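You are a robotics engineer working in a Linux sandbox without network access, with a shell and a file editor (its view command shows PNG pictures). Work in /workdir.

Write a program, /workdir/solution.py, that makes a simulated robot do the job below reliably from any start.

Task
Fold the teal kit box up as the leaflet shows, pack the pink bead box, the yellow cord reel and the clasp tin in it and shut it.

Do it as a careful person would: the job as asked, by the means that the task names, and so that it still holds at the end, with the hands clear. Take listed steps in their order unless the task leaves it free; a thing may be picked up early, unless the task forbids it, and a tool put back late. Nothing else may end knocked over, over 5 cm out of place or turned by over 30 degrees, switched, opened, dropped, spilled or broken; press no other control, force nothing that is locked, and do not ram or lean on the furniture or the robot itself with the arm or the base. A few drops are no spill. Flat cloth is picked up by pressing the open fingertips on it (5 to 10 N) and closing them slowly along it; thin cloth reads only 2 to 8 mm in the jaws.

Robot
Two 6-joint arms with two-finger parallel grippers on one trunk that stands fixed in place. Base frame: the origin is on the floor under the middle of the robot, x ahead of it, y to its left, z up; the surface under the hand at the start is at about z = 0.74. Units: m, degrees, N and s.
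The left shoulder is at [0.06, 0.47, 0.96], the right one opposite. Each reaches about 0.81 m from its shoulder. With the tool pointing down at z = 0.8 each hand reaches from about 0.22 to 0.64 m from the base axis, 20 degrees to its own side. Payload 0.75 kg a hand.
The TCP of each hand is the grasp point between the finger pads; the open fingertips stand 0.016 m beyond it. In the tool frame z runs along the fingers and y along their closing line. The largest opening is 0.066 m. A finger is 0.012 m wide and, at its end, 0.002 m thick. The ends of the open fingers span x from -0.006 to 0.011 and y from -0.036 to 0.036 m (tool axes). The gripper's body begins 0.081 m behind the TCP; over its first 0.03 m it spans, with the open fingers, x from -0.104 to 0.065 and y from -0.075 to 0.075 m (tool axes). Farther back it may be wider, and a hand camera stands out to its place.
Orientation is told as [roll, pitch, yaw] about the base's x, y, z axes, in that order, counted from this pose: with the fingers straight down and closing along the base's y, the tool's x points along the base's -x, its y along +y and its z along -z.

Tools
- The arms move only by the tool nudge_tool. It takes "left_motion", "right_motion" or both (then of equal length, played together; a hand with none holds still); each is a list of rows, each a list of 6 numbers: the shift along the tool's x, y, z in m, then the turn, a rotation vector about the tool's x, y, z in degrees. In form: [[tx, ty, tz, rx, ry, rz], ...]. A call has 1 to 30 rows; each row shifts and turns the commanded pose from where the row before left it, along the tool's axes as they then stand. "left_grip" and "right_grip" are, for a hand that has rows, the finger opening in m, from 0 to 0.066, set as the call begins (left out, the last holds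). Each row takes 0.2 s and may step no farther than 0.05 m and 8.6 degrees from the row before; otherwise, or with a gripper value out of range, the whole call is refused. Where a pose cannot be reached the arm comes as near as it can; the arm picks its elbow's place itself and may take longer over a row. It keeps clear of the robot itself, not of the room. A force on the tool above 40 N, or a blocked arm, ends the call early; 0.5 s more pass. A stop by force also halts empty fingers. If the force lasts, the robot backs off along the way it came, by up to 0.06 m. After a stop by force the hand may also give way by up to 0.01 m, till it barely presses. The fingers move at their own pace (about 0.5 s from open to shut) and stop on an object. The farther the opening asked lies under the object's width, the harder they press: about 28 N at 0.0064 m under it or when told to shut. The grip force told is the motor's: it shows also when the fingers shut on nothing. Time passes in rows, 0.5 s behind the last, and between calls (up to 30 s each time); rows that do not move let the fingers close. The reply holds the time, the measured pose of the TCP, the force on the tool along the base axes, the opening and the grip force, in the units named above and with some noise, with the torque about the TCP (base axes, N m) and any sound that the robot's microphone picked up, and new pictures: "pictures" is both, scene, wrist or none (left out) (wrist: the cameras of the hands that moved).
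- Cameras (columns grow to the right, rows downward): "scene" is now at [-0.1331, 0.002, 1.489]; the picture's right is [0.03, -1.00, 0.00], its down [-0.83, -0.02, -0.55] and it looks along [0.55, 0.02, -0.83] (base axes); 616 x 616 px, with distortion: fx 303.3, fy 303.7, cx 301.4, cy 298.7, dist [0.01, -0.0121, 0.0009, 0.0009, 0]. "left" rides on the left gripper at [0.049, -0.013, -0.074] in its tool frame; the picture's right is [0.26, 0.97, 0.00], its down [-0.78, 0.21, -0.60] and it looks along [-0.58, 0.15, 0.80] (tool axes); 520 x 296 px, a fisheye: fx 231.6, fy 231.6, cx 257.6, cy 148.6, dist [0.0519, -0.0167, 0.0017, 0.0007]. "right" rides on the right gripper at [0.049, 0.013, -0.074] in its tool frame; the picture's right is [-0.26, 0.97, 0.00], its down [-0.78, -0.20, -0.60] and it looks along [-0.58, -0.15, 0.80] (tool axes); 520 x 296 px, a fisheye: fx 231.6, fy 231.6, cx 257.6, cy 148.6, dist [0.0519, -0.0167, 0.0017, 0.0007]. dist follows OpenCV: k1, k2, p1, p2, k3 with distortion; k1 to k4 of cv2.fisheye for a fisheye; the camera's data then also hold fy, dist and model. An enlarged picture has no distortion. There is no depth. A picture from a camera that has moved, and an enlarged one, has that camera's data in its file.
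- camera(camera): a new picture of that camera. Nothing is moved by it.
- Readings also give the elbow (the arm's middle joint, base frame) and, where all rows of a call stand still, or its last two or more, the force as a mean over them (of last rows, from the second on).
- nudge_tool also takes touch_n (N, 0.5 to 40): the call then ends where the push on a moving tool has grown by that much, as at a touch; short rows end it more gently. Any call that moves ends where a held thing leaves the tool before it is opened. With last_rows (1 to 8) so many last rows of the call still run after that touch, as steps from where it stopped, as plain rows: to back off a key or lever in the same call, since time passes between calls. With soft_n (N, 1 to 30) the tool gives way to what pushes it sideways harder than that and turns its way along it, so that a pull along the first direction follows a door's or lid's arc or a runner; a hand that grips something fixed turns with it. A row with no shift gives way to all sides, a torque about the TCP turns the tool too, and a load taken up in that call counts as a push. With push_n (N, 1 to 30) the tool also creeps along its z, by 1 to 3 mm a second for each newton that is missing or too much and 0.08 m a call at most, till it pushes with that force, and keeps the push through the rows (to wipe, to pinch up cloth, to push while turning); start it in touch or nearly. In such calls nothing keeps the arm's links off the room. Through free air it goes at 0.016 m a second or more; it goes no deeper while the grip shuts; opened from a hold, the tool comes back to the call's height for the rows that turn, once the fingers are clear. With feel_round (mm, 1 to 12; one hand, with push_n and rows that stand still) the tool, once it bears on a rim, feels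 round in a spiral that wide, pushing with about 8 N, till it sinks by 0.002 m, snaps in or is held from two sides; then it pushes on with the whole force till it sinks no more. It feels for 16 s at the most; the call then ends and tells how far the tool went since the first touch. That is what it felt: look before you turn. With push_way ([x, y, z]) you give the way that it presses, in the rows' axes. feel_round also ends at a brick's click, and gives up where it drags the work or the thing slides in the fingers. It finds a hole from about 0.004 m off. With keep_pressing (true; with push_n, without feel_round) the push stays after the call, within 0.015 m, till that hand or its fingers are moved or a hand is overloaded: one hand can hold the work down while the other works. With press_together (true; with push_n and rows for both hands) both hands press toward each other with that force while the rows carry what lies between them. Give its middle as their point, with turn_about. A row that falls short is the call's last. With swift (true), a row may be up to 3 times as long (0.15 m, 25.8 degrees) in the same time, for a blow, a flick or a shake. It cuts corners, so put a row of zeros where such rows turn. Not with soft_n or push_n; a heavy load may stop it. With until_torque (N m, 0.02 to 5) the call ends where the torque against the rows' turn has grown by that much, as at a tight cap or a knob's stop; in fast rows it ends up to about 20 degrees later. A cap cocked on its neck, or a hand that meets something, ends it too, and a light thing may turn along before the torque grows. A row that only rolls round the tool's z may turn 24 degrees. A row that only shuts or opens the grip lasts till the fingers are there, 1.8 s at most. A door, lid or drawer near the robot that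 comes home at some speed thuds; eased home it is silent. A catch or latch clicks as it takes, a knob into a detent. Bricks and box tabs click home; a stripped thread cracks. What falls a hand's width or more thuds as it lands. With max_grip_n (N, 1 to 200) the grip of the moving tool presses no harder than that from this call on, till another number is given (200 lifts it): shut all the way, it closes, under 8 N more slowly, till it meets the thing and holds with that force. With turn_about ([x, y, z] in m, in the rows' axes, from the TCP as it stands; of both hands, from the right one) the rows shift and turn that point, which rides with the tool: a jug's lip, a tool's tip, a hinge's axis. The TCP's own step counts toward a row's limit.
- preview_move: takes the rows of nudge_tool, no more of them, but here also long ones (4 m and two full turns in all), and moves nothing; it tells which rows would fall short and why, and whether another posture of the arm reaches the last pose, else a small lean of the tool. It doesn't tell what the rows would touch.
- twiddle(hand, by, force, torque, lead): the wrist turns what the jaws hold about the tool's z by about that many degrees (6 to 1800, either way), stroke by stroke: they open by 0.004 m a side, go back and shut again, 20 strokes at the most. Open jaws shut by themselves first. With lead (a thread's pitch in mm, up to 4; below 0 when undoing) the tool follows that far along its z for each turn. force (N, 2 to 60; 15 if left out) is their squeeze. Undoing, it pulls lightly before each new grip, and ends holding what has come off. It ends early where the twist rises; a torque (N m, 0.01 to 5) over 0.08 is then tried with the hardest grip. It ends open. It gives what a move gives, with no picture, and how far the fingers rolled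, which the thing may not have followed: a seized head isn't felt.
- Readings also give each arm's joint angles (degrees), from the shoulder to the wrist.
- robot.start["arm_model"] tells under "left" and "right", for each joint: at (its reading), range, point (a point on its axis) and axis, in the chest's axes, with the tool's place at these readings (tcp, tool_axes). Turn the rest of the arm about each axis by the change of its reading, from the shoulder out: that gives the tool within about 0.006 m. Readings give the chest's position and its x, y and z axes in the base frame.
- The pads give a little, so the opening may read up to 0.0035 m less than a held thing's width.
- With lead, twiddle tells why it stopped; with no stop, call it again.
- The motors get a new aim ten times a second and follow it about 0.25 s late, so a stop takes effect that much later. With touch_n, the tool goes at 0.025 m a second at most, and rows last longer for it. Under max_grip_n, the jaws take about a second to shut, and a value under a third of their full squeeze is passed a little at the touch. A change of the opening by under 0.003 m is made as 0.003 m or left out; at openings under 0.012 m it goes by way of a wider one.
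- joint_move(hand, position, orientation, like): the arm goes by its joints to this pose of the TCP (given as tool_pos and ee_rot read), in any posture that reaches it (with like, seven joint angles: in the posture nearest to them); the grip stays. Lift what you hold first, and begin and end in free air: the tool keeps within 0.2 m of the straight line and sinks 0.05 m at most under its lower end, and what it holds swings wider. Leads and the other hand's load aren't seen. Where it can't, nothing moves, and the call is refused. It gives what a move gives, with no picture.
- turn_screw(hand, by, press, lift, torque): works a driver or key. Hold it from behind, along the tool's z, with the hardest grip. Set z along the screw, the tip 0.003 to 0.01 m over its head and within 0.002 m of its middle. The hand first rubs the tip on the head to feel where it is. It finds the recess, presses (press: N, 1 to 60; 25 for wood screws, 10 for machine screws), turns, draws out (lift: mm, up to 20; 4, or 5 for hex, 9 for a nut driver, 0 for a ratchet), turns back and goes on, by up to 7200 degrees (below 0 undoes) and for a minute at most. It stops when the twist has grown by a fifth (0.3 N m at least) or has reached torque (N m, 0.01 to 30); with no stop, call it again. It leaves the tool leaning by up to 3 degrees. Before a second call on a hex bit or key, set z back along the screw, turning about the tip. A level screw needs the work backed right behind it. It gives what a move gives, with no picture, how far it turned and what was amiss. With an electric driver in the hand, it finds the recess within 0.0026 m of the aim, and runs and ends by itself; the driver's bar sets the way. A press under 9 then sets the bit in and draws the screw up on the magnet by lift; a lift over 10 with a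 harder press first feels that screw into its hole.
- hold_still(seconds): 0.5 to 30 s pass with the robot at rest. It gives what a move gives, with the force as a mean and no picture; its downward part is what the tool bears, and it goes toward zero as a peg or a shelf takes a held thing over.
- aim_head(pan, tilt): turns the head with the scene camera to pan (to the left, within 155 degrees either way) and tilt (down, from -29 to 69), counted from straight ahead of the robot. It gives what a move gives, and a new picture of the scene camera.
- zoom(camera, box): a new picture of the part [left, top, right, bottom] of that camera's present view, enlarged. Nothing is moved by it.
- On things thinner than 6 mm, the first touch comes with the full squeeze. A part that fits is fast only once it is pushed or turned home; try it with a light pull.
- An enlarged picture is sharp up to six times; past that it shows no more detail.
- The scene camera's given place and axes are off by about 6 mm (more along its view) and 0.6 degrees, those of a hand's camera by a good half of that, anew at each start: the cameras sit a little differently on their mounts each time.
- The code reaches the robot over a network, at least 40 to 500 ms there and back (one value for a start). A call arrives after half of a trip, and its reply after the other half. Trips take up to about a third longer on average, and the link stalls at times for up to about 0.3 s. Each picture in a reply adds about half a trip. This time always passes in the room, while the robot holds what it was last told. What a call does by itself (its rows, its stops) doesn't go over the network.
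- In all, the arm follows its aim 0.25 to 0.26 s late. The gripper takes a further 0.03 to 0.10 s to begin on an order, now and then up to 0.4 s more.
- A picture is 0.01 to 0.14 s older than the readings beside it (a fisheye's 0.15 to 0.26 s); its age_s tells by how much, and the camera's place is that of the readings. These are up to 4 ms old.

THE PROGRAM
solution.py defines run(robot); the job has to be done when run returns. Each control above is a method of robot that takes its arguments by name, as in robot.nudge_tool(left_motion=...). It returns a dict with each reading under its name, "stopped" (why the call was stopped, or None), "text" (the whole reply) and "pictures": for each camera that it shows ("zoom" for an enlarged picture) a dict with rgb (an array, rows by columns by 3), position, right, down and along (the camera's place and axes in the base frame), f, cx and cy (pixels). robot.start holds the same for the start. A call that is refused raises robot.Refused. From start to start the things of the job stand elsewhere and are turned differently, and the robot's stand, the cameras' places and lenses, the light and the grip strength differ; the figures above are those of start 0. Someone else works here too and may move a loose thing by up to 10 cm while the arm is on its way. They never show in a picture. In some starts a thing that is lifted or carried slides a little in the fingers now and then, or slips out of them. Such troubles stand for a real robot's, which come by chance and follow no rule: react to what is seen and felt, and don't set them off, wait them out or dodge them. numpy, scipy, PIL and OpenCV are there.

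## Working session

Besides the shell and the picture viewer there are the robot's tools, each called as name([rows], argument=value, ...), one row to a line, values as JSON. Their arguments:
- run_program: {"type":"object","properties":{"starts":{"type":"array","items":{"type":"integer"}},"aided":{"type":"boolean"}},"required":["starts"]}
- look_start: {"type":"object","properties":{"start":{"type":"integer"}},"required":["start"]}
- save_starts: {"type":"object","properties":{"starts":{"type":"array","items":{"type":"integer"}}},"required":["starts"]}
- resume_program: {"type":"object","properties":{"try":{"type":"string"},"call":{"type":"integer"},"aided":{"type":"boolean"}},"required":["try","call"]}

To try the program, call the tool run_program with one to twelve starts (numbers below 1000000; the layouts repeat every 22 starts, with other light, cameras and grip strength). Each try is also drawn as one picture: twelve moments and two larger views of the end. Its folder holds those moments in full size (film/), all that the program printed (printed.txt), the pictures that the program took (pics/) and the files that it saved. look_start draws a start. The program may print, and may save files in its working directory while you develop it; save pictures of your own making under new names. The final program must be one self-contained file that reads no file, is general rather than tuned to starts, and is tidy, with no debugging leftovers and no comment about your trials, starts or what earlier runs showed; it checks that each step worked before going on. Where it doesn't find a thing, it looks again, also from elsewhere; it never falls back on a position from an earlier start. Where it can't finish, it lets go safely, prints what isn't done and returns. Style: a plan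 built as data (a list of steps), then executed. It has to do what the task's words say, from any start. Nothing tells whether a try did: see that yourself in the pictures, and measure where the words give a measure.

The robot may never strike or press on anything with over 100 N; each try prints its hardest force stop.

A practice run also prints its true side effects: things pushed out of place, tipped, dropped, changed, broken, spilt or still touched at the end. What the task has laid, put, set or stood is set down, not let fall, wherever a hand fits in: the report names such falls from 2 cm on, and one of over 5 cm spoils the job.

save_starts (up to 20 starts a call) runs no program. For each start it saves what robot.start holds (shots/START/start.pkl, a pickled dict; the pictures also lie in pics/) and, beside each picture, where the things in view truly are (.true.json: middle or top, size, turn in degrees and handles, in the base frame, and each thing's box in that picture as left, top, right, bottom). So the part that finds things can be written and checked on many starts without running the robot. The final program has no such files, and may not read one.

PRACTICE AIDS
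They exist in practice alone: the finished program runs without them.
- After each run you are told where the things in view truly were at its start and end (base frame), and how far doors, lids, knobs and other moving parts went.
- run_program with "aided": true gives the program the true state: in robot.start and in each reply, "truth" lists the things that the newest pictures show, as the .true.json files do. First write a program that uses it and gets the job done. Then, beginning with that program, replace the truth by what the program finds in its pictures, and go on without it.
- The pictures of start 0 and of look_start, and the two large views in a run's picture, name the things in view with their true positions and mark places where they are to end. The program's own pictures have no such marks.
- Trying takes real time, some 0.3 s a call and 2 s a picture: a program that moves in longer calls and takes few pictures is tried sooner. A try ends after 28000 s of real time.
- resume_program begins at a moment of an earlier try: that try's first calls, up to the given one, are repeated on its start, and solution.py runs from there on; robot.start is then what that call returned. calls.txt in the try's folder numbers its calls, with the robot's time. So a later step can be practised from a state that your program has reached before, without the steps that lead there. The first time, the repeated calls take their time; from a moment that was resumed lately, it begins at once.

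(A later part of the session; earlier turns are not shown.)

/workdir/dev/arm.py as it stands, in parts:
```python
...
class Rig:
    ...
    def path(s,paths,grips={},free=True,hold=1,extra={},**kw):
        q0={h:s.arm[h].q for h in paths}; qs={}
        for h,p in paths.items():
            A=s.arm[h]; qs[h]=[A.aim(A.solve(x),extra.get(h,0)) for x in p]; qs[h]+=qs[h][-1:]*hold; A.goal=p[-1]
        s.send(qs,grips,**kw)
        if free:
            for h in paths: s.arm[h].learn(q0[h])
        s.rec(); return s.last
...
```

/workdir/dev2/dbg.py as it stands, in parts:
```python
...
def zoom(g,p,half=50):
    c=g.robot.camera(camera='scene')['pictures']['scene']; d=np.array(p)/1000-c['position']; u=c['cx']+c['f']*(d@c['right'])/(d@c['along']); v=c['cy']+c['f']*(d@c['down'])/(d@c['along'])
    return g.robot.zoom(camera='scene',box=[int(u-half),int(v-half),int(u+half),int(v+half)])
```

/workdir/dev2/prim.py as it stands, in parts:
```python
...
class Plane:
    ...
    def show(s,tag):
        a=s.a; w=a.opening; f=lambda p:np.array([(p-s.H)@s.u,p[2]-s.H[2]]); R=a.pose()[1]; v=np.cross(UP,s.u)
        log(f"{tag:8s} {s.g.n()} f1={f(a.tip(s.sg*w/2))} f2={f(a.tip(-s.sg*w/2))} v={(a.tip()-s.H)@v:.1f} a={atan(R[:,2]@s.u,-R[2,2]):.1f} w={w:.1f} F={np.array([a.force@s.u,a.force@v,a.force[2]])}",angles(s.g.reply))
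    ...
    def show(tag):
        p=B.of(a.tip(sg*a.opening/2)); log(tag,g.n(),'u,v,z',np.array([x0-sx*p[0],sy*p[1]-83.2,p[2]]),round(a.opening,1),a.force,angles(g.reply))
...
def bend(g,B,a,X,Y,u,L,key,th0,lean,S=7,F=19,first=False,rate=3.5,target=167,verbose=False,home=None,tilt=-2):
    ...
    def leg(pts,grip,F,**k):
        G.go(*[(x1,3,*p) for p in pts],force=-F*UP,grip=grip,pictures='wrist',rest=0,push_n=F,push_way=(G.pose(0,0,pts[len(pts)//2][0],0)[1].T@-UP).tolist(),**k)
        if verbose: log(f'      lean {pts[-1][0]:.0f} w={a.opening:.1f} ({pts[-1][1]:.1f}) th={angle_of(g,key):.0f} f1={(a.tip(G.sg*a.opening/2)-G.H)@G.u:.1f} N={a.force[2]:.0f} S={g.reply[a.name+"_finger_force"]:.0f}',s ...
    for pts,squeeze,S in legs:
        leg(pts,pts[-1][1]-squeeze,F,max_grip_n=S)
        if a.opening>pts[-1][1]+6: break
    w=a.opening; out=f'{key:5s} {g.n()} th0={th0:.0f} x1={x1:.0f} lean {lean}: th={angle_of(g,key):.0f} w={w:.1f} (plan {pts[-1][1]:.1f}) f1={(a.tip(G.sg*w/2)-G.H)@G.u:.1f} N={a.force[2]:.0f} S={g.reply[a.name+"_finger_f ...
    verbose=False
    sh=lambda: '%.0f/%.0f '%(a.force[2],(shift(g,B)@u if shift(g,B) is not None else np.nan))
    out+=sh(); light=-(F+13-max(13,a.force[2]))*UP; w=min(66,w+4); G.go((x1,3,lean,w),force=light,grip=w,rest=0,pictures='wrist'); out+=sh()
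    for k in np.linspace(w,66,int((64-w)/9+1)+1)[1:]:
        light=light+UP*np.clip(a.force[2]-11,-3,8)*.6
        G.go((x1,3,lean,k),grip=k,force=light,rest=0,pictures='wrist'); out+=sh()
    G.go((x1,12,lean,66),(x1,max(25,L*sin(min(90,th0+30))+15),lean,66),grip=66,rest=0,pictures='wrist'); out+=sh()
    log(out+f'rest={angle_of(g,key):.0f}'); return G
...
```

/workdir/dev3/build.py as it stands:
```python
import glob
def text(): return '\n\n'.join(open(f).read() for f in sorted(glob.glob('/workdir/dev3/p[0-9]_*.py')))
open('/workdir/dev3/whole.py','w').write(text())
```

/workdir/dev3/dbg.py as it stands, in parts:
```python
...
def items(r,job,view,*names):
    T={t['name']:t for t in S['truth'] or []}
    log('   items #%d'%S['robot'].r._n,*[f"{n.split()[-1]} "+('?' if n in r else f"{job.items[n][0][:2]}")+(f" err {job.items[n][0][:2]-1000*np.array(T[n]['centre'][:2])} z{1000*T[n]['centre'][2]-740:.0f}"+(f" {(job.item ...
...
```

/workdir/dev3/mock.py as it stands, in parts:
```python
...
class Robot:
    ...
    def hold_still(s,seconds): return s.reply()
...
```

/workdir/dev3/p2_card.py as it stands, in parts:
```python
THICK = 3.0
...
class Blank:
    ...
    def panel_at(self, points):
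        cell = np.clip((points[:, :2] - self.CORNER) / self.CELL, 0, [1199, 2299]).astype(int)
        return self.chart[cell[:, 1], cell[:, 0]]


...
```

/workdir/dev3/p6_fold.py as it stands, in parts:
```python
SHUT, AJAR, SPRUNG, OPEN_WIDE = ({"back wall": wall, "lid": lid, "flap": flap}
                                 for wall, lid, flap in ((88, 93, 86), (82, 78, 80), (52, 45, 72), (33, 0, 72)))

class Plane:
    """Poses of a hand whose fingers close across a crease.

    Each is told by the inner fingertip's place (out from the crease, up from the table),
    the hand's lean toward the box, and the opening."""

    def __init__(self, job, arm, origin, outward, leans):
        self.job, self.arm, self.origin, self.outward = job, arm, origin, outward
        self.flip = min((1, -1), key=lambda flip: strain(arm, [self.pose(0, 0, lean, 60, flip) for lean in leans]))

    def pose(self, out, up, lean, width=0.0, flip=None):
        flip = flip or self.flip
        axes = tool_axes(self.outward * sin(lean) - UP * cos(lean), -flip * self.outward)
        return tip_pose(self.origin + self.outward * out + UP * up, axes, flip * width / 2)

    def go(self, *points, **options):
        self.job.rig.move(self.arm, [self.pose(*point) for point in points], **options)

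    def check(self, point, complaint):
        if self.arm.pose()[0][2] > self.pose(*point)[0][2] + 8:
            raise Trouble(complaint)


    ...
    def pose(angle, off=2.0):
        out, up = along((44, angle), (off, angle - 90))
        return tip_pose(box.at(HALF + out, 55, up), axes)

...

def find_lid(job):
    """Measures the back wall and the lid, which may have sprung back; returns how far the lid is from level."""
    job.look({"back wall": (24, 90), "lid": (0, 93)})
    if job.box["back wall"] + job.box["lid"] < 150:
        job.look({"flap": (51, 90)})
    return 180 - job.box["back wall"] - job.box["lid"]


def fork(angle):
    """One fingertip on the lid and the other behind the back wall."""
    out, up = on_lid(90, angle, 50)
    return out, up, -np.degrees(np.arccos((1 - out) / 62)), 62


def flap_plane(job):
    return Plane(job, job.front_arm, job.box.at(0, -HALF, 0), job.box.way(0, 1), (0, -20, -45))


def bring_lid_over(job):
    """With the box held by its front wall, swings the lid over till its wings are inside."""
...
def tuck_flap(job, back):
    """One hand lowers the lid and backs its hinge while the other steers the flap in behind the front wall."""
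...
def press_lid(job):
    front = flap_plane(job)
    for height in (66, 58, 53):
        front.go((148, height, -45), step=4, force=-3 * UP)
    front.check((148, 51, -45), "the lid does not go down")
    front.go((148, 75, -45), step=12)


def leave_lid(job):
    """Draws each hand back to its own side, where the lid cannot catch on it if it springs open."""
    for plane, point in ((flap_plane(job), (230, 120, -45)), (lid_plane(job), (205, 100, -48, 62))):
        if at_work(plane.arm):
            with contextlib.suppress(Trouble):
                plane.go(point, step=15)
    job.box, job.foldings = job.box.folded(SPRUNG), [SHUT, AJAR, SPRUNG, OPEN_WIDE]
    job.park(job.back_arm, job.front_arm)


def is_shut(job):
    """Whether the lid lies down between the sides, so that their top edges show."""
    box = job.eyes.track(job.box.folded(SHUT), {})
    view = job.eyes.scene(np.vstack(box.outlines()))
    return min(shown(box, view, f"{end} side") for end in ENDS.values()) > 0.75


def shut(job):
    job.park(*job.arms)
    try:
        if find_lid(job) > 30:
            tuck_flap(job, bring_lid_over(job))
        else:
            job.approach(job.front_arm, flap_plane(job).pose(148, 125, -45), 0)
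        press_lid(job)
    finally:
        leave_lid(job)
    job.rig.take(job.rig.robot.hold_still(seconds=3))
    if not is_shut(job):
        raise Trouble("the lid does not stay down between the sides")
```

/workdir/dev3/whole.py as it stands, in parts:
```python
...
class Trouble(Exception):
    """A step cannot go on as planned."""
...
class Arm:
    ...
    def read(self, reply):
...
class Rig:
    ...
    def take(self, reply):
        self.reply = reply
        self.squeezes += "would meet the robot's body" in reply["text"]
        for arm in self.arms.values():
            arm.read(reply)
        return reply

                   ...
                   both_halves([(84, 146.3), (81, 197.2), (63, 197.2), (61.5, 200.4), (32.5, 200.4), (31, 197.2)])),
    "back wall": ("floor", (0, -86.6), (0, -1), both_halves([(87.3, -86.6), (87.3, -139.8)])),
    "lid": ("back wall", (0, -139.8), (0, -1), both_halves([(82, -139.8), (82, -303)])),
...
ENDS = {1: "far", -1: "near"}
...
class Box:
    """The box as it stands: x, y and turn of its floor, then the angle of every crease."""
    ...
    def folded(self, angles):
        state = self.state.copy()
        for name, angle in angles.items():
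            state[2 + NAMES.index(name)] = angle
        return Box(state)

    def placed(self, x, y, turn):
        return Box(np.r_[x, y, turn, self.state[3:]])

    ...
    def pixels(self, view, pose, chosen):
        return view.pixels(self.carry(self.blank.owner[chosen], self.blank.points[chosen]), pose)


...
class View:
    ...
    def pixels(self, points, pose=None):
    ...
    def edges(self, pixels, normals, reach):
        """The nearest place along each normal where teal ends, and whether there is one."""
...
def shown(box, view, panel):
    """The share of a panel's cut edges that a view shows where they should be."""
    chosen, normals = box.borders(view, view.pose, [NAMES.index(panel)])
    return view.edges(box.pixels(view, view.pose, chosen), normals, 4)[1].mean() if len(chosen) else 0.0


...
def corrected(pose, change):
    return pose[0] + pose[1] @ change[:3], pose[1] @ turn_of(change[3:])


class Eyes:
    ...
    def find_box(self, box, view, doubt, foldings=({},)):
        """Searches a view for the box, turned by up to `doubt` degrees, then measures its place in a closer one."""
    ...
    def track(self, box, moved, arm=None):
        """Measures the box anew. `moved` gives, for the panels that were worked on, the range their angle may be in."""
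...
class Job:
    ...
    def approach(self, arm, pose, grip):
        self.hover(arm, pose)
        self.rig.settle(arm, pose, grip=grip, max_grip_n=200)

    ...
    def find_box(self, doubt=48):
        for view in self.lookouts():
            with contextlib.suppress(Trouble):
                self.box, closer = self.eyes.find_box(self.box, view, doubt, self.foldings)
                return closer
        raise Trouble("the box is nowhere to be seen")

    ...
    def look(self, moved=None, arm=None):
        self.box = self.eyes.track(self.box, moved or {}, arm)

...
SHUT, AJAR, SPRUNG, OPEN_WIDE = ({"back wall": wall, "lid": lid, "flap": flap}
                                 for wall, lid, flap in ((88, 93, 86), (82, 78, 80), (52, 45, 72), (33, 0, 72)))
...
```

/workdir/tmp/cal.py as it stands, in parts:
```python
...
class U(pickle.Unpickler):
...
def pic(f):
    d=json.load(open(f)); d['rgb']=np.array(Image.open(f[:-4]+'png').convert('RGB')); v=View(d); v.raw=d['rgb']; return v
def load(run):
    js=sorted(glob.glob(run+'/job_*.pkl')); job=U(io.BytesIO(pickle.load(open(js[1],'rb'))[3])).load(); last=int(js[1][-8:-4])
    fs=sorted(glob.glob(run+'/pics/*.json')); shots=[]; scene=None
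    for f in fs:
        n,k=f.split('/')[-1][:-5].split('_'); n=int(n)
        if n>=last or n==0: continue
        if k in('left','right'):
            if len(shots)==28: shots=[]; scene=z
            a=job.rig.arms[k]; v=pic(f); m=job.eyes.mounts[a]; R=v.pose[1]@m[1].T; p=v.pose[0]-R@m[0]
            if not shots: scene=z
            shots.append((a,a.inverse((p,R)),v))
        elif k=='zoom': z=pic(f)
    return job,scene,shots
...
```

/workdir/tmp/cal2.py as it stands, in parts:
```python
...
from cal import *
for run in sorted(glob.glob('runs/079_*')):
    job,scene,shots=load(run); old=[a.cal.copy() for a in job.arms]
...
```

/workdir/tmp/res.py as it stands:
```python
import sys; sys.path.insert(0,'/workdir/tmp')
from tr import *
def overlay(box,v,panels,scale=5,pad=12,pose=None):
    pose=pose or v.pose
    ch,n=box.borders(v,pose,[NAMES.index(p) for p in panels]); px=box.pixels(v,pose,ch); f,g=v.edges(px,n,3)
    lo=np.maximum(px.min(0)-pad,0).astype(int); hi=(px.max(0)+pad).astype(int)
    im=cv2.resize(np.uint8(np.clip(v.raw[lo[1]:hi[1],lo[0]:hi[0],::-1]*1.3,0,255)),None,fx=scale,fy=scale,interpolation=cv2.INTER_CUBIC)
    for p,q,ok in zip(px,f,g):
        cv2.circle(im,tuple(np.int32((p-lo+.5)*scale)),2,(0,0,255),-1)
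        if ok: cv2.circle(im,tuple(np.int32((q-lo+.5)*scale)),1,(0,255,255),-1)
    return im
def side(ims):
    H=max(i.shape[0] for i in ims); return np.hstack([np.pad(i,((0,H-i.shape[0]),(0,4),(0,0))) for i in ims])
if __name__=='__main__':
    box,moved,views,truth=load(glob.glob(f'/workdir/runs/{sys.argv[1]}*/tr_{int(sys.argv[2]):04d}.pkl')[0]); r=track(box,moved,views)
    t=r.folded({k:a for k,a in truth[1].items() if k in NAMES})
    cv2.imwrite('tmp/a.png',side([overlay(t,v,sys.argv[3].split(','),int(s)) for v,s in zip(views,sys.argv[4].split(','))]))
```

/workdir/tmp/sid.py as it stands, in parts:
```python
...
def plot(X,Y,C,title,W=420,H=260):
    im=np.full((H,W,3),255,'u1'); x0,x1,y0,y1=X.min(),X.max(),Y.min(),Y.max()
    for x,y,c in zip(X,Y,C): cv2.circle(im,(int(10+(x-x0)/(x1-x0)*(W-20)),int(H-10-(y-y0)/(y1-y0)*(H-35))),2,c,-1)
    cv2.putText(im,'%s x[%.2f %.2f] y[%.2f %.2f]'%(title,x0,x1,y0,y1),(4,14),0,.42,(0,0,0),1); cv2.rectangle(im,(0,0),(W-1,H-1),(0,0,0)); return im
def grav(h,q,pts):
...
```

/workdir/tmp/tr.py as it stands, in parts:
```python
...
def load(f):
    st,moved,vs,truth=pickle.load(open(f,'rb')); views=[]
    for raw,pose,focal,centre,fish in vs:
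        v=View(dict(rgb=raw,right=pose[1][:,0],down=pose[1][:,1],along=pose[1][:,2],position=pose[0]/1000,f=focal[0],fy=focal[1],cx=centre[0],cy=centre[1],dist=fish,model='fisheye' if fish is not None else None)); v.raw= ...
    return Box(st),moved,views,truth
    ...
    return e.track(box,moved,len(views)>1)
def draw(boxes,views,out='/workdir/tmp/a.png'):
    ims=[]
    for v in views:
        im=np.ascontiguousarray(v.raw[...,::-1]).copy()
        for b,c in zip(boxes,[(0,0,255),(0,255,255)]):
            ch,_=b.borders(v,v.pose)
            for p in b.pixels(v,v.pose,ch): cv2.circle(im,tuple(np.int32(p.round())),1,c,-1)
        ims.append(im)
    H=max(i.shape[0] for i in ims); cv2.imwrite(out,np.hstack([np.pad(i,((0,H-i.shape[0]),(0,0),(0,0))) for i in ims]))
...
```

```bash
cd /workdir && cat > tmp/lid.py <<'E'
import sys; sys.path.insert(0,'/workdir/tmp')
from tr import *
import re
for d in sorted(glob.glob('runs/079_*')+glob.glob('runs/08[01]*')):
    T=open(d+'/log.txt').read(); T=T[T.index('=== 17'):]; L=[l for l in T.split('\n') if l.startswith('   look')]
    n=[int(re.search(r'#(\d+)',l)[1]) for l in L[:3]]
    b0,m,v,t0=load(d+'/tr_%04d.pkl'%n[0]); t=time.time(); r0=track(b0,{"back wall": (24, 90), "lid": (0, 93)},v); e0=r0.state[:2]-t0[0][:2]; dt=time.time()-t
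    box,moved,views,truth=load(d+'/tr_%04d.pkl'%n[2]); o=[]
    for m in(moved,{"lid":(45,72),"flap":(54,84)}):
        r=track(box,m,views); o+=[r.state[:2]-truth[0][:2]-e0,'%.0f/%.0f'%(r['lid'],r['flap'])]
    print(d[5:],'%.0f/%.0f'%(r0['back wall'],r0['lid']),'%.0fs'%dt,*o,{k:round(a) for k,a in truth[1].items() if k in('lid','flap','back wall')})
import whole
for d in sorted(glob.glob('runs/079_*')+glob.glob('runs/08[01]*')):
    fs=sorted(glob.glob(d+'/pics/*zoom.png'),key=lambda f:int(f.split('/')[-1].split('_')[0])); print(d[5:],[f.split('/')[-1][:-9] for f in fs[-4:]],end='; ')
E
python3 tmp/lid.py
```

```text
079_start1 30/-0 2s [-0.3 -0.8] 52/72 [-0.3 -0.4] 52/71 {'back wall': 90, 'lid': 52, 'flap': 71}
079_start12 30/8 2s [-0.1  1. ] 59/72 [-0.1 -3.9] 59/64 {'back wall': 90, 'lid': 58, 'flap': 70}
079_start19 32/-3 2s [-0.3 -4.1] 55/72 [-0.3 -4.1] 56/62 {'back wall': 90, 'lid': 55, 'flap': 69}
079_start2 32/-1 2s [0.  1.1] 59/70 [ 0.1 -0.6] 59/67 {'back wall': 90, 'lid': 58, 'flap': 68}
079_start4 31/-2 2s [-1.   1.1] 54/68 [-1. -1.] 54/64 {'back wall': 90, 'lid': 54, 'flap': 66}
079_start5 31/5 2s [-0.7  1.6] 58/71 [-0.7 -3.4] 58/62 {'back wall': 90, 'lid': 57, 'flap': 69}
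079_start6 32/-1 2s [0.1 0.3] 60/69 [ 0.2 -1.3] 60/67 {'back wall': 90, 'lid': 59, 'flap': 68}
079_start7 32/-2 2s [-0.3  1.2] 55/70 [-0.4 -4.2] 56/61 {'back wall': 90, 'lid': 54, 'flap': 67}
080_start12 28/10 2s [0.3 1. ] 58/72 [ 0.3 -3.8] 59/64 {'back wall': 90, 'lid': 58, 'flap': 70}
081_start2 31/-1 2s [0.3 1.1] 58/70 [ 0.3 -3.5] 59/63 {'back wall': 90, 'lid': 58, 'flap': 68}
079_start1 ['1032', '1046', '1078', '1079']; 079_start12 ['1065', '1066', '1076', '1077']; 079_start19 ['1119', '1135', '1166', '1167']; 079_start2 ['980', '1011', '1032', '1054']; 079_start4 ['1077', '1090', '1122', '1123']; 079_start5 ['963', '976', '1008', '1009']; 079_start6 ['962', '979', '1010', '1011']; 079_start7 ['1341', '1357', '1388', '1389']; 080_start12 ['974', '975', '980', '993']; 081_start2 ['960', '961', '966', '982']; 
```

```bash
cd /workdir && cat > tmp/lid2.py <<'E'
import sys; sys.path.insert(0,'/workdir/tmp')
from res import *
box,moved,views,truth=load('runs/079_start19/tr_1070.pkl'); b0,m,v,t0=load(sorted(glob.glob('runs/079_start19/tr_*.pkl'))[-3]); r0=track(b0,m,v)
t=box.placed(*(truth[0]+r0.state[:3]-t0[0])).folded({k:a for k,a in truth[1].items() if k in ('lid','flap','back wall')}); print(truth[1])
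cv2.imwrite('tmp/a.png',overlay(t,views[0],NAMES,2))
E
python3 tmp/lid2.py
```

```text
{'back wall': 90.5, 'wall top': 92.5, 'far back ear': 90.0, 'lid': 54.9, 'near back ear': 90.0, 'front wall': 89.5, 'inner wall': 86.7, 'flap': 69.2, 'far front ear': 89.6, 'near front ear': 89.6, 'far wing': 89.4}
```

View /workdir/tmp/a.png

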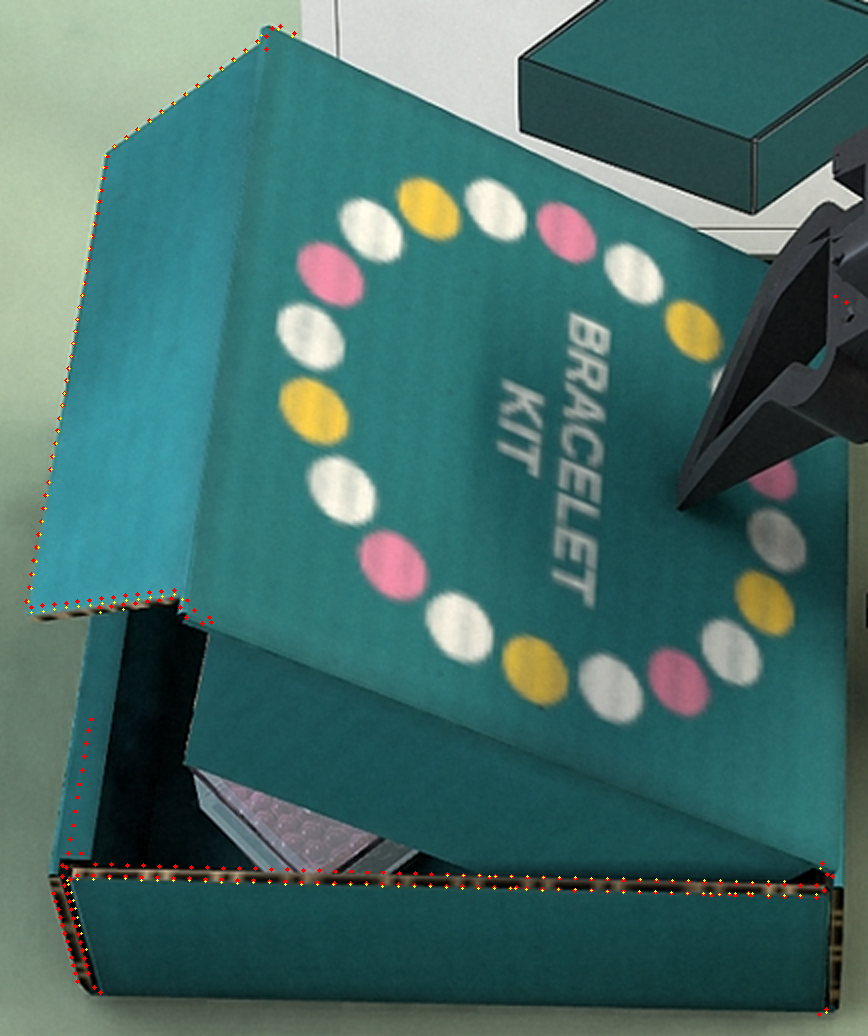

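```bash
cd /workdir && cat tmp/reg.py | head -30; python3 tmp/reg.py 079 2>&1 | tail -12 | cut -c1-200; cp dev3/p2_card.py tmp/p2_old.py; python3 - <<'E'
import sys; sys.path.insert(0,'dev'); from sub import sub
sub('p6','''    job.look({"lid": (45, 72), "flap": (54, 84)})
''','''    job.look({"lid": (45, 72)})
''')
sub('p2','''                    if sorted(self.panel_at(np.array([point + across, point - across]))) == [-1, index]:
                        rows += [[index, *point, z, *along, 0] for z in (0, THICK)]''','''                    beside = sorted(self.panel_at(np.array([point + across, point - across])))
                    if beside[0] < beside[1] == index:
                        rows += [[index, *point, z, *along, 0] for z in ((0, THICK) if beside[0] < 0 else (0,))]''')
E
python3 dev3/build.py; echo ---; python3 tmp/reg.py 079 2>&1 | tail -12 | cut -c1-200; python3 tmp/lid.py | head -10 | cut -c1-90
```

```text
# regression of Eyes.track on recorded looks: reg.py <runprefix> <tag> [filter]
import sys,os; os.environ['OMP_NUM_THREADS']='1'; sys.path.insert(0,'/workdir/tmp')
from tr import *
import multiprocessing as mp, collections
cv2.setNumThreads(1)
def one(f):
    box,moved,views,(pl,A)=load(f)
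    if pl is None: return
    try: r=track(box,moved,views)
    except Trouble: return f,'FAIL',np.full(3,99.),{}
    d=r.state[:3]-pl; d[2]=(d[2]+180)%360-180
    return f,'+'.join(m.split()[-1] if m.split()[-1] in('side','ear','wing') else m for m in moved)+'/%d'%len(views),d,{m:r[m]-A[m] for m in moved if m in A}
if __name__=='__main__':
    fs=sorted(glob.glob(f'/workdir/runs/{sys.argv[1]}*/tr_*.pkl'))
    R=[r for r in mp.Pool(2).map(one,fs,4) if r]; base={}
    for run in {os.path.dirname(r[0]) for r in R}: base[run]=np.median([r[2] for r in R if os.path.dirname(r[0])==run],0)
    G=collections.defaultdict(list)
    for f,k,d,a in R: G[k].append((f[14:-4],d-base[os.path.dirname(f)],list(a.values()) or [0]))
    for k,g in sorted(G.items()):
        D=np.array([x[1] for x in g]); a=np.array([max(x[2],key=abs) for x in g]); w=np.argmax(abs(D[:,:2]).max(1)); v=np.argmax(abs(a))
        print(f'{k:26} n={len(g):3} mean {D.mean(0)} max {abs(D).max(0)} {g[w][0][4:]} ang mean {a.mean():.1f} sd {a.std():.1f} max {a[v]:.0f} {g[v][0][4:]}')
back wall/2                n=  9 mean [-0.2  0.   0.2] max [0.8 0.9 0.5] start12/tr_0821 ang mean -0.1 sd 2.1 max 4 start12/tr_0821
ear/1                      n= 40 mean [0. 0. 0.] max [0.6 0.4 0.3] start12/tr_0430 ang mean -0.2 sd 0.4 max -1 start12/tr_0380
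ear/2                      n= 32 mean [-0.2  0.   0. ] max [0.6 0.3 0.2] start6/tr_0449 ang mean 0.4 sd 1.0 max 3 start19/tr_0585
flap/2                     n= 34 mean [0.1 0.1 0.1] max [1.1 0.8 0.4] start4/tr_0862 ang mean 0.0 sd 1.6 max 3 start19/tr_0920
front wall+inner wall/2    n= 10 mean [-0.1 -0.  -0.1] max [0.6 0.3 0.3] start7/tr_0809 ang mean -4.6 sd 1.5 max -7 start1/tr_0587
front wall/1               n=  8 mean [ 0.1 -0.1 -0.2] max [0.6 0.6 0.4] start1/tr_0615 ang mean 3.8 sd 0.5 max 5 start1/tr_0615
inner wall/2               n= 31 mean [-0.1  0.1 -0. ] max [0.6 0.3 0.2] start4/tr_0148 ang mean 1.2 sd 0.9 max 3 start4/tr_0148
lid/1                      n=  8 mean [-0.4  0.1  0. ] max [0.7 4.  0.3] start19/tr_1070 ang mean 0.3 sd 0.3 max 1 start6/tr_0916
side/1                     n= 22 mean [-0.2 -0.  -0. ] max [0.5 0.4 0.3] start12/tr_0505 ang mean -1.1 sd 8.4 max -39 start4/tr_0381
side/2                     n=153 mean [-0. -0. -0.] max [0.9 0.4 0.3] start7/tr_0496 ang mean 0.6 sd 0.7 max 4 start7/tr_0293
wing/1                     n=  1 mean [ 0.2  0.3 -0.3] max [0.2 0.3 0.3] start2/tr_0737 ang mean 0.9 sd 0.0 max 1 start2/tr_0737
wing/2                     n=109 mean [ 0.2  0.1 -0. ] max [1.  1.  0.4] start7/tr_1024 ang mean 0.2 sd 1.5 max 5 start4/tr_0611
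---
back wall/2                n=  9 mean [-0.   0.   0.2] max [1.  1.  0.5] start12/tr_0821 ang mean -0.1 sd 2.1 max 5 start12/tr_0821
ear/1                      n= 40 mean [-0.   0.   0.1] max [0.6 0.4 0.3] start12/tr_0430 ang mean -0.2 sd 0.3 max -1 start12/tr_0380
ear/2                      n= 32 mean [-0.2  0.   0. ] max [0.6 0.3 0.2] start6/tr_0449 ang mean 0.4 sd 0.9 max 3 start19/tr_0585
flap/2                     n= 34 mean [0.2 0.1 0.1] max [1.2 0.7 0.4] start4/tr_0862 ang mean -0.1 sd 1.6 max 3 start19/tr_0920
front wall+inner wall/2    n= 10 mean [-0.1 -0.  -0.1] max [0.4 0.4 0.3] start6/tr_0471 ang mean -5.3 sd 2.0 max -9 start1/tr_0587
front wall/1               n=  8 mean [ 0.3 -0.1 -0.2] max [0.6 0.6 0.4] start4/tr_0605 ang mean 2.9 sd 1.5 max 4 start12/tr_0538
inner wall/2               n= 31 mean [-0.2  0.1  0. ] max [0.7 0.3 0.2] start4/tr_0148 ang mean 1.2 sd 0.9 max 3 start4/tr_0148
lid/1                      n=  8 mean [-0.4  0.8  0. ] max [0.7 2.1 0.2] start19/tr_1070 ang mean 0.4 sd 0.3 max 1 start6/tr_0916
side/1                     n= 22 mean [-0.1 -0.  -0. ] max [0.6 0.4 0.3] start12/tr_0249 ang mean -1.1 sd 8.5 max -40 start4/tr_0381
side/2                     n=153 mean [-0.1 -0.   0. ] max [0.8 0.4 0.3] start7/tr_0496 ang mean 0.6 sd 0.7 max 4 start7/tr_0293
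wing/1                     n=  1 mean [ 0.5  0.3 -0.3] max [0.5 0.3 0.3] start2/tr_0737 ang mean 0.5 sd 0.0 max 1 start2/tr_0737
wing/2                     n=109 mean [ 0.4  0.  -0.1] max [1.2 0.9 0.4] start4/tr_0623 ang mean 0.1 sd 1.5 max 5 start4/tr_0634
079_start1 30/-0 3s [-0.5 -0.3] 52/72 [-0.6 -0.1] 52/72 {'back wall': 90, 'lid': 52, 'flap
079_start12 30/8 3s [-0.2  0.7] 59/72 [-0.2 -0.9] 59/69 {'back wall': 90, 'lid': 58, 'flap
079_start19 32/-3 3s [-0.4  2. ] 55/72 [-0.6 -4. ] 57/62 {'back wall': 90, 'lid': 55, 'fla
079_start2 31/-1 3s [-0.2  0.9] 59/70 [-0.1 -0.6] 59/68 {'back wall': 90, 'lid': 58, 'flap
079_start4 30/-2 3s [-1.3  1. ] 54/68 [-1.3 -1. ] 54/65 {'back wall': 90, 'lid': 54, 'flap
079_start5 29/6 3s [-1.2  1.2] 58/71 [-1.3 -0.5] 58/68 {'back wall': 90, 'lid': 57, 'flap'
079_start6 31/-1 3s [0.1 0.3] 60/69 [ 0.1 -1.2] 60/67 {'back wall': 90, 'lid': 59, 'flap':
079_start7 32/-2 3s [-0.4  1.1] 54/70 [-0.5 -1.1] 55/66 {'back wall': 90, 'lid': 54, 'flap
080_start12 30/8 3s [0.3 1. ] 58/72 [ 0.2 -0.6] 59/69 {'back wall': 90, 'lid': 58, 'flap':
081_start2 31/-1 3s [0.  0.8] 58/70 [ 0.  -0.6] 59/68 {'back wall': 90, 'lid': 58, 'flap':
```

```bash
cd /workdir && python3 - <<'E'
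import sys; sys.path.insert(0,'dev'); from sub import sub
sub('p2','''                        rows += [[index, *point, z, *along, 0] for z in ((0, THICK) if beside[0] < 0 else (0,))]
        rows = np.array(rows)
        self.owner, self.points, self.along = rows[:, 0].astype(int), rows[:, 1:4], rows[:, 4:]''','''                        cut = beside[0] < 0
                        rows += [[index, cut, *point, z, *along, 0] for z in (0, THICK)[:1 + cut]]
        rows = np.array(rows)
        self.owner, self.cut, self.points, self.along = rows[:, 0].astype(int), rows[:, 1] > 0, rows[:, 2:5], rows[:, 5:]''')
sub('p2','and points along its cut edges.','and points along its cut edges and creases.')
sub('p2','The points of cut edges where','The points of edges where')
sub('p3','till its cut edges lie on theirs','till its edges lie on theirs')
sub('p3','''    return view.edges(box.pixels(view, view.pose, chosen), normals, 4)[1].mean() if len(chosen) else 0.0''','''    cut = Box.blank.cut[chosen]
    return view.edges(box.pixels(view, view.pose, chosen[cut]), normals[cut], 4)[1].mean() if cut.any() else 0.0''')
sub('p5','''Box.blank.points)[::12]''','''Box.blank.points)[Box.blank.cut][::12]''')
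E
python3 dev3/build.py; cat > tmp/lid3.py <<'E'
import sys; sys.path.insert(0,'/workdir/tmp')
from cal import *
import tr,re
ims=[]
for d in sorted(glob.glob('runs/079_*')+glob.glob('runs/08[01]*')):
    js=sorted(glob.glob(d+'/job_*.pkl')); job=U(io.BytesIO(pickle.load(open(js[-1],'rb'))[3])).load()
    fs=sorted(glob.glob(d+'/pics/*zoom.json'),key=lambda f:int(f.split('/')[-1].split('_')[0])); v=pic(fs[-1]); v.pose=corrected(v.pose,job.eyes.head)
    T=open(d+'/log.txt').read(); T=T[T.index('=== 17'):]; m=re.search(r'\[(.*?)\].* lid=5|\[(.*?)\].* lid=6',T); box=job.box.placed(*map(float,(m[1] or m[2]).split()))
    try:
        b=tr.track(box.folded(SHUT),{},[v]); o=[b.state[:3]-box.state[:3],'%.2f %.2f'%tuple(shown(b,v,e+' side') for e in ENDS.values())]
    except Trouble as t: o=[t]
    e=job.eyes; e.scene=lambda *a:v
    try:
        b,_=e.find_box(box,v,48,[SHUT,AJAR,SPRUNG,OPEN_WIDE]); o+=['| found',b.state[:3]-box.state[:3],b['back wall']]
        b=tr.track(b,{"back wall": (24, 90), "lid": (0, 93)},[v]); o+=['%.0f/%.0f'%(b['back wall'],b['lid'])]
    except Trouble as t: o+=[t]; b=box
    print(d[5:],*o); ims.append(cv2.resize(overlay(b,v,v.pose),(250,250),interpolation=cv2.INTER_AREA))
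cv2.imwrite('tmp/a.png',np.vstack([np.hstack(ims[:5]),np.hstack(ims[5:])]))
E
python3 tmp/lid3.py
```

```text
079_start1 [0.8 1.8 0.1] 1.00 0.94 | found [0.8 1.7 0.1] 88.0 43/87
079_start12 [ 8.5 -5.3  1.5] 0.40 0.73 | found [ 7.5 24.4  1.5] 52.0 53/55
079_start19 [-0.6  0.4 -0.2] 0.96 0.97 | found [-0.5  3.7 -0.1] 88.0 86/71
079_start2 [ 1.8 10.3  0. ] 1.00 0.95 | found [ 1.6 10.3  0.1] 88.0 88/92
079_start4 [ 0.8  0.  -0.4] 0.92 0.96 | found [ 0.8  2.8 -0.4] 88.0 90/72
079_start5 [ 0.5 -1.   0.1] 0.83 0.97 | found [0.5 1.7 0. ] 88.0 90/72
079_start6 [ 0.6 -1.2 -0.3] 0.81 0.95 | found [ 0.7  0.4 -0.2] 88.0 85/61
079_start7 [ 2.3  1.4 -0.8] 0.96 0.95 | found [ 2.4  4.5 -0.8] 88.0 90/72Traceback (most recent call last):
  File "/workdir/tmp/lid3.py", line 8, in <module>
    T=open(d+'/log.txt').read(); T=T[T.index('=== 17'):]; m=re.search(r'\[(.*?)\].* lid=5|\[(.*?)\].* lid=6',T); box=job.box.placed(*map(float,(m[1] or m[2]).split()))
                                                                                                                     ~~~~~~~~~~~~~~^^^^^^^^^^^^^^^^^^^^^^^^^^^^^^^^^^^^
TypeError: Box.placed() missing 1 required positional argument: 'turn'
```

View /workdir/tmp/a.png

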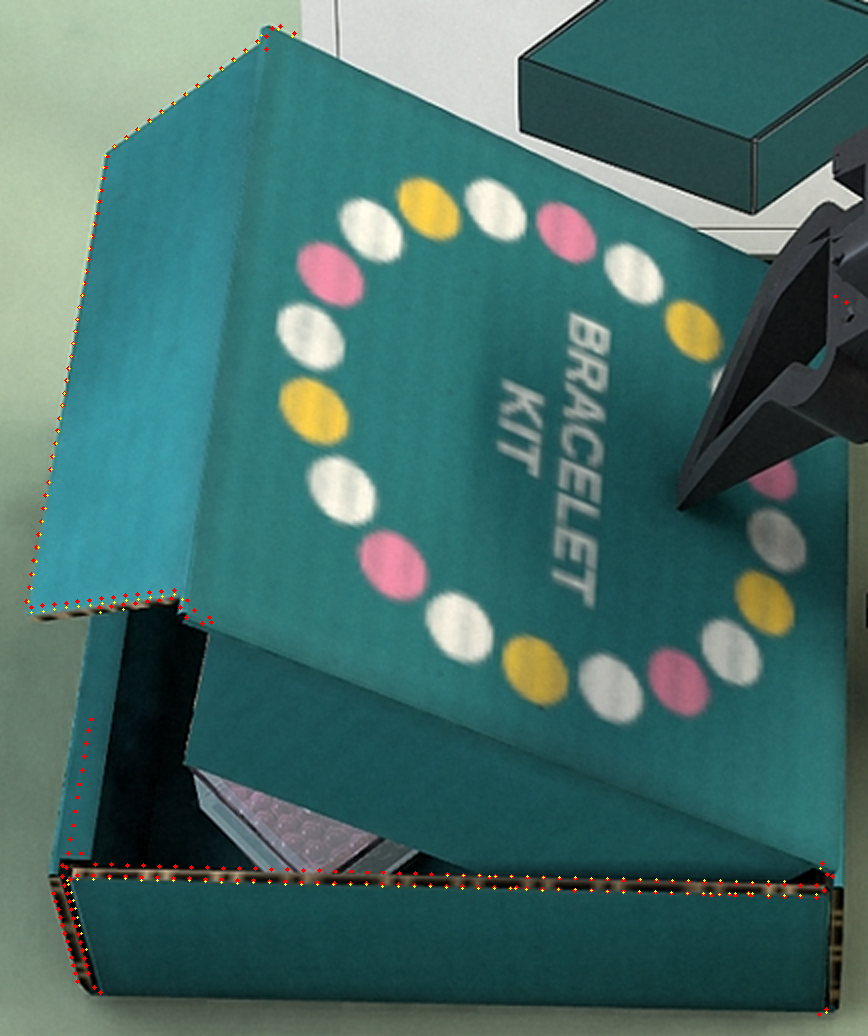

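```bash
cd /workdir && python3 - <<'E'
import sys,re; sys.path.insert(0,'dev'); from sub import sub
s=open('dev3/p6_fold.py').read()
a=s.index('def find_lid(job):'); b=s.index('def fork(angle):')
s=s[:a]+'''def find_lid(job):
    """Looks for the box with its lid in any state; tells whether it lies so low that the sides' top edges show."""
    job.foldings = [SHUT, AJAR, SPRUNG, LEANING, OPEN_WIDE]
    view = job.find_box(16)
    if job.box["lid"] < AJAR["lid"]:
        job.look({"back wall": (24, 66), "lid": (0, 66)})
        return False
    return min(shown(job.box.folded(SHUT), view, f"{end} side") for end in ENDS.values()) > 0.75


'''+s[b:]
a=s.index('def is_shut(job):')
s=s[:a]+'''def shut(job):
    if find_lid(job):
        return
    try:
        if job.box["lid"] < AJAR["lid"]:
            tuck_flap(job, bring_lid_over(job))
        else:
            job.approach(job.front_arm, flap_plane(job).pose(148, 125, -45), 0)
        press_lid(job)
    finally:
        leave_lid(job)
    job.rig.take(job.rig.robot.hold_still(seconds=3))
    if not find_lid(job):
        raise Trouble("the lid does not stay down between the sides")
'''
a=s.index('SHUT, AJAR'); b=s.index('class Plane:')
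s=s[:a]+'''SHUT, AJAR, SPRUNG, LEANING, OPEN_WIDE = ({"back wall": wall, "lid": lid, "flap": flap} for wall, lid, flap in
                                          ((88, 93, 86), (82, 78, 80), (54, 52, 70), (49, 38, 70), (31, 0, 70)))


'''+s[b:]
s=s.replace('''    job.box, job.foldings = job.box.folded(SPRUNG), [SHUT, AJAR, SPRUNG, OPEN_WIDE]
''','''    job.box = job.box.folded(SPRUNG)
''')
open('dev3/p6_fold.py','w').write(s)
E
python3 dev3/build.py; cat > tmp/lid3.py <<'E'
import sys; sys.path.insert(0,'/workdir/tmp')
from cal import *
import tr,re
ims=[]
for d in sorted(glob.glob('runs/079_*')+glob.glob('runs/08[01]*')):
    js=sorted(glob.glob(d+'/job_*.pkl')); job=U(io.BytesIO(pickle.load(open(js[-1],'rb'))[3])).load(); e=job.eyes
    fs=sorted(glob.glob(d+'/pics/*zoom.json'),key=lambda f:int(f.split('/')[-1].split('_')[0]))
    V=[pic(f) for f in fs[-9:]]
    for v in V: v.pose=corrected(v.pose,e.head)
    wide=min(v.focal[0] for v in V)
    for i,v in enumerate(V[:-1]):
      if v.focal[0]<wide*1.05 and i>1:
        c=V[i+1]; e.scene=lambda *a:c
        try:
            b,_=e.find_box(job.box,v,16,[SHUT,AJAR,SPRUNG,LEANING,OPEN_WIDE]); o=['found',b.state[:3],b['lid']]
            if b['lid']<78: b=tr.track(b,{"back wall": (24, 66), "lid": (0, 66)},[c]); o+=['%.0f/%.0f'%(b['back wall'],b['lid'])]
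            else: o+=['%.2f %.2f'%tuple(shown(b.folded(SHUT),c,k+' side') for k in ENDS.values())]
        except Trouble as t: o=[t]; b=job.box
        print(len(ims),d[5:],*o); ims.append(cv2.resize(overlay(b,c,c.pose),(170,170),interpolation=cv2.INTER_AREA))
ims+=[ims[0]*0]*(-len(ims)%6)
cv2.imwrite('tmp/a.png',np.vstack([np.hstack(ims[i:i+6]) for i in range(0,len(ims),6)]))
E
python3 tmp/lid3.py
```

```text
0 079_start1 found [395.1 -60.3 181.3] 0.0 29/1
1 079_start1 found [396.5 -61.  181.4] 93.0 1.00 0.94
2 079_start12 found [402.   87.    2.1] 52.0 53/56
3 079_start12 found [402.   87.    2.1] 52.0 53/56
4 079_start12 found [402.   87.    2.1] 52.0 53/56
5 079_start19 found [389.8  63.7  -1.4] 0.0 31/-1
6 079_start19 found [388.7  66.6  -0.8] 93.0 0.98 0.94
7 079_start2 found [395.7  74.6   1.5] 93.0 1.00 0.93
8 079_start2 found [395.7  74.6   1.5] 93.0 1.00 0.94
9 079_start4 found [400.3  68.   -0.3] 0.0 30/-3
10 079_start4 found [400.2  75.5   0.1] 93.0 1.00 0.95
11 079_start5 found [406.1  57.6  -0.3] 0.0 29/6
12 079_start5 found [406.2  57.2  -1.1] 93.0 0.90 0.95
13 079_start6 found [405.2  60.7  -0.9] 0.0 32/-2
14 079_start6 found [405.7  63.9  -1.3] 93.0 0.75 0.93
15 079_start7 found [409.   61.1  -1.3] 0.0 32/-3
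16 079_start7 found [410.9  62.6  -1.9] 93.0 0.98 0.95
```

View /workdir/tmp/a.png

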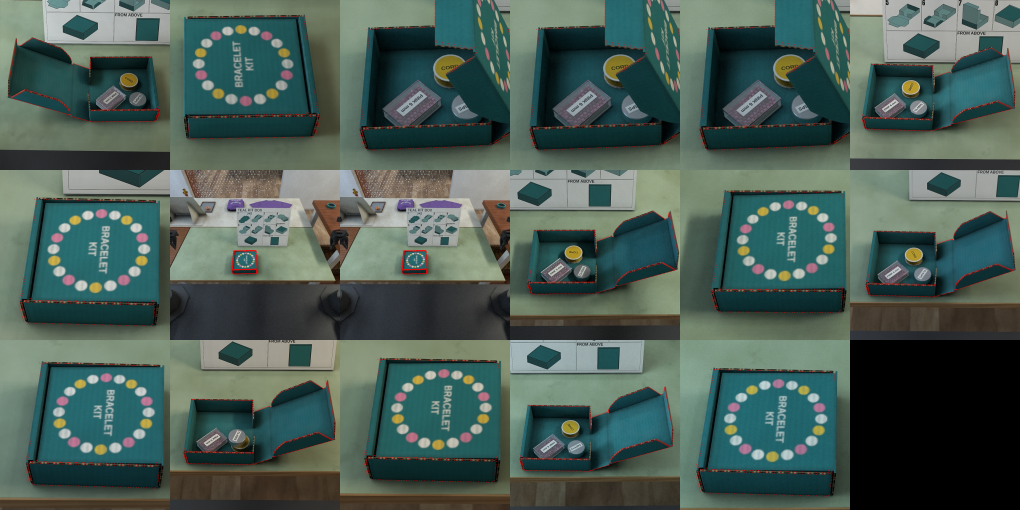

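```bash
cd /workdir && sed -i 's/for end in ENDS.values()) > 0.75/for end in ENDS.values()) > 0.65/' dev3/p6_fold.py && python3 dev3/build.py && sed -n '/=== 14/,/=== 17/p' runs/079_start6/log.txt | sed 's/wt=90([0-9]*)//; s/iw=90([0-9]*)//; s/  */ /g' | cut -c1-150; tail -30 dev3/mock.py | cut -c1-220
```

```text
=== 14 pack the pink bead box #820 t=1207 real=663
 items #821 box [636. 404.] err [-5. -5.] z10 2deg
 look 89 #822 [404.9 60.9 -0.9] err [-4.1 -4.3 -0.2] 
 way left [442. 0.] [378.3 86.3] 44
 items #825 box [638. 404.] err [-3. -5.] z10 2deg
 items #837 box [382. 88.] err [ 0. -2.] z13 0deg
## done: pack the pink bead box
=== 15 pack the yellow cord reel #838 t=1247 real=682
 items #839 reel [648. 218.] err [-4. -4.] z10
 look 86 #840 [404.9 60.9 -0.9] err [-4.1 -4.3 -0.2] 
 way left [ 80 -20] [440.5 36.4] 44
 items #843 reel [686. 184.] err [-7. 0.] z10
 way left [ 60 -36] [376.2 14.3] -32
 items #847 reel [688. 182.] err [-5. -2.] z10
## trouble (pack the yellow cord reel): the yellow cord reel lies just out of reach
 find #853 [404.8 60.9 -0.9] err [-4.2 -4.3 -0.2] 
 items #854 reel [688. 180.] err [-5. -4.] z10
 look 85 #855 [404.9 60.9 -0.9] err [-4.2 -4.3 -0.2] 
 way left [ 40 -36] [376.2 14.3] -32
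 items #859 reel [688. 184.] err [-5. 0.] z10
 items #871 reel [378. 14.] err [0. 0.] z13
## done: pack the yellow cord reel
=== 16 pack the clasp tin #872 t=1310 real=714
 items #873 tin [ 498. -404.] err [-6. 0.] z9
 look 83 #874 [404.9 60.9 -0.8] err [-4.2 -4.3 -0.2] 
 way right [100 0] [376.2 14.3] 148
 items #878 tin [ 498. -406.] err [-6. -2.] z9
 items #890 tin [396. 22.] err [13. -2.] z31
## done: pack the clasp tin
=== 17 shut the lid #891 t=1352 real=736
        setattr(W,name,g)
    def st(job,plane,length,angle,*k):
        p=cur[2][0]; seq={'w':[0,13,34,70,88],'s':[0,8,24,37,68,80],'f':[0,11,31,57,72],'i':[0,6,17]}['i' if 'inner' in p else p.split()[-1][0]]; T[p]=min([v for v in seq if v>angle+1]+[99])
    wrap('stroke',st); wrap('press_side',lambda j,a,k:T.update({'far side':88})); wrap('fold_ear',lambda j,a,e:T.update({e:87})); wrap('brace',lambda *a:0); wrap('lift_front',lambda *a:0); wrap('lock_front',lambda j:T.up
    def pre(name,upd):
        f=ORIG.setdefault(name,getattr(W,name))
        def g(*a): T.update(upd); return f(*a)
        setattr(W,name,g)
    pre('brace',{'near side':92}); pre('lift_front',{'front wall':46,'inner wall':15}); pre('lift_by_wing',{'back wall':11})
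    wrap('stand_lid_up',lambda j,p,w:T.update({'back wall':88,'lid':60} if 'shut' in cur[0] else {'back wall':33}))
    wrap('tuck_flap',lambda j,b:T.update({'lid':92}))
    f0=ORIG.setdefault('move_item',W.move_item)
    def mv(job,name,goals):
        rb.held=ITEMS[name][1]-2; t=time.time(); bw=best_way(job,name,goals); pts=obstacles(job,name); cw=carrying(job,name,*bw)[1]; moves.append(f'{name.split()[-1]} {bw[0].name[0]} lean {bw[2]} gaps {clearance(pts,cw[0
        W.find_items=lambda v:dict(job.items); f0(job,name,goals); I[name]=job.items[name]=(bw[3],bw[4]-90); W.find_items=lambda v:dict(I); rb.held=None
    W.move_item=mv
    job=rb.job=W.Job(rb); hm=job.home
    def home(*a):
        rb.goal=hm(*a); return rb.goal
    job.home=home
    for cur in W.PLAN:
        rb.step=cur[0]
        try: cur[1](job,*cur[2])
        except Trouble as e:
            print(n,'TROUBLE',cur[0],e,[(f.name,f.lineno) for f in traceback.extract_tb(e.__traceback__)][1:]); break
    print(n,'calls',rb.calls,'rows',rb.rows,'pics',pics[0],' '.join(f"{k}={v[0]}({v[1][-14:]})" for k,v in sorted(rb.worst.items())))
    if verbose: print(n,'  ','; '.join(moves))
ORIG={}; W.RealEyes=W.Eyes
if __name__=='__main__':
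    for n in map(int,sys.argv[1:]): go(n,True)
```

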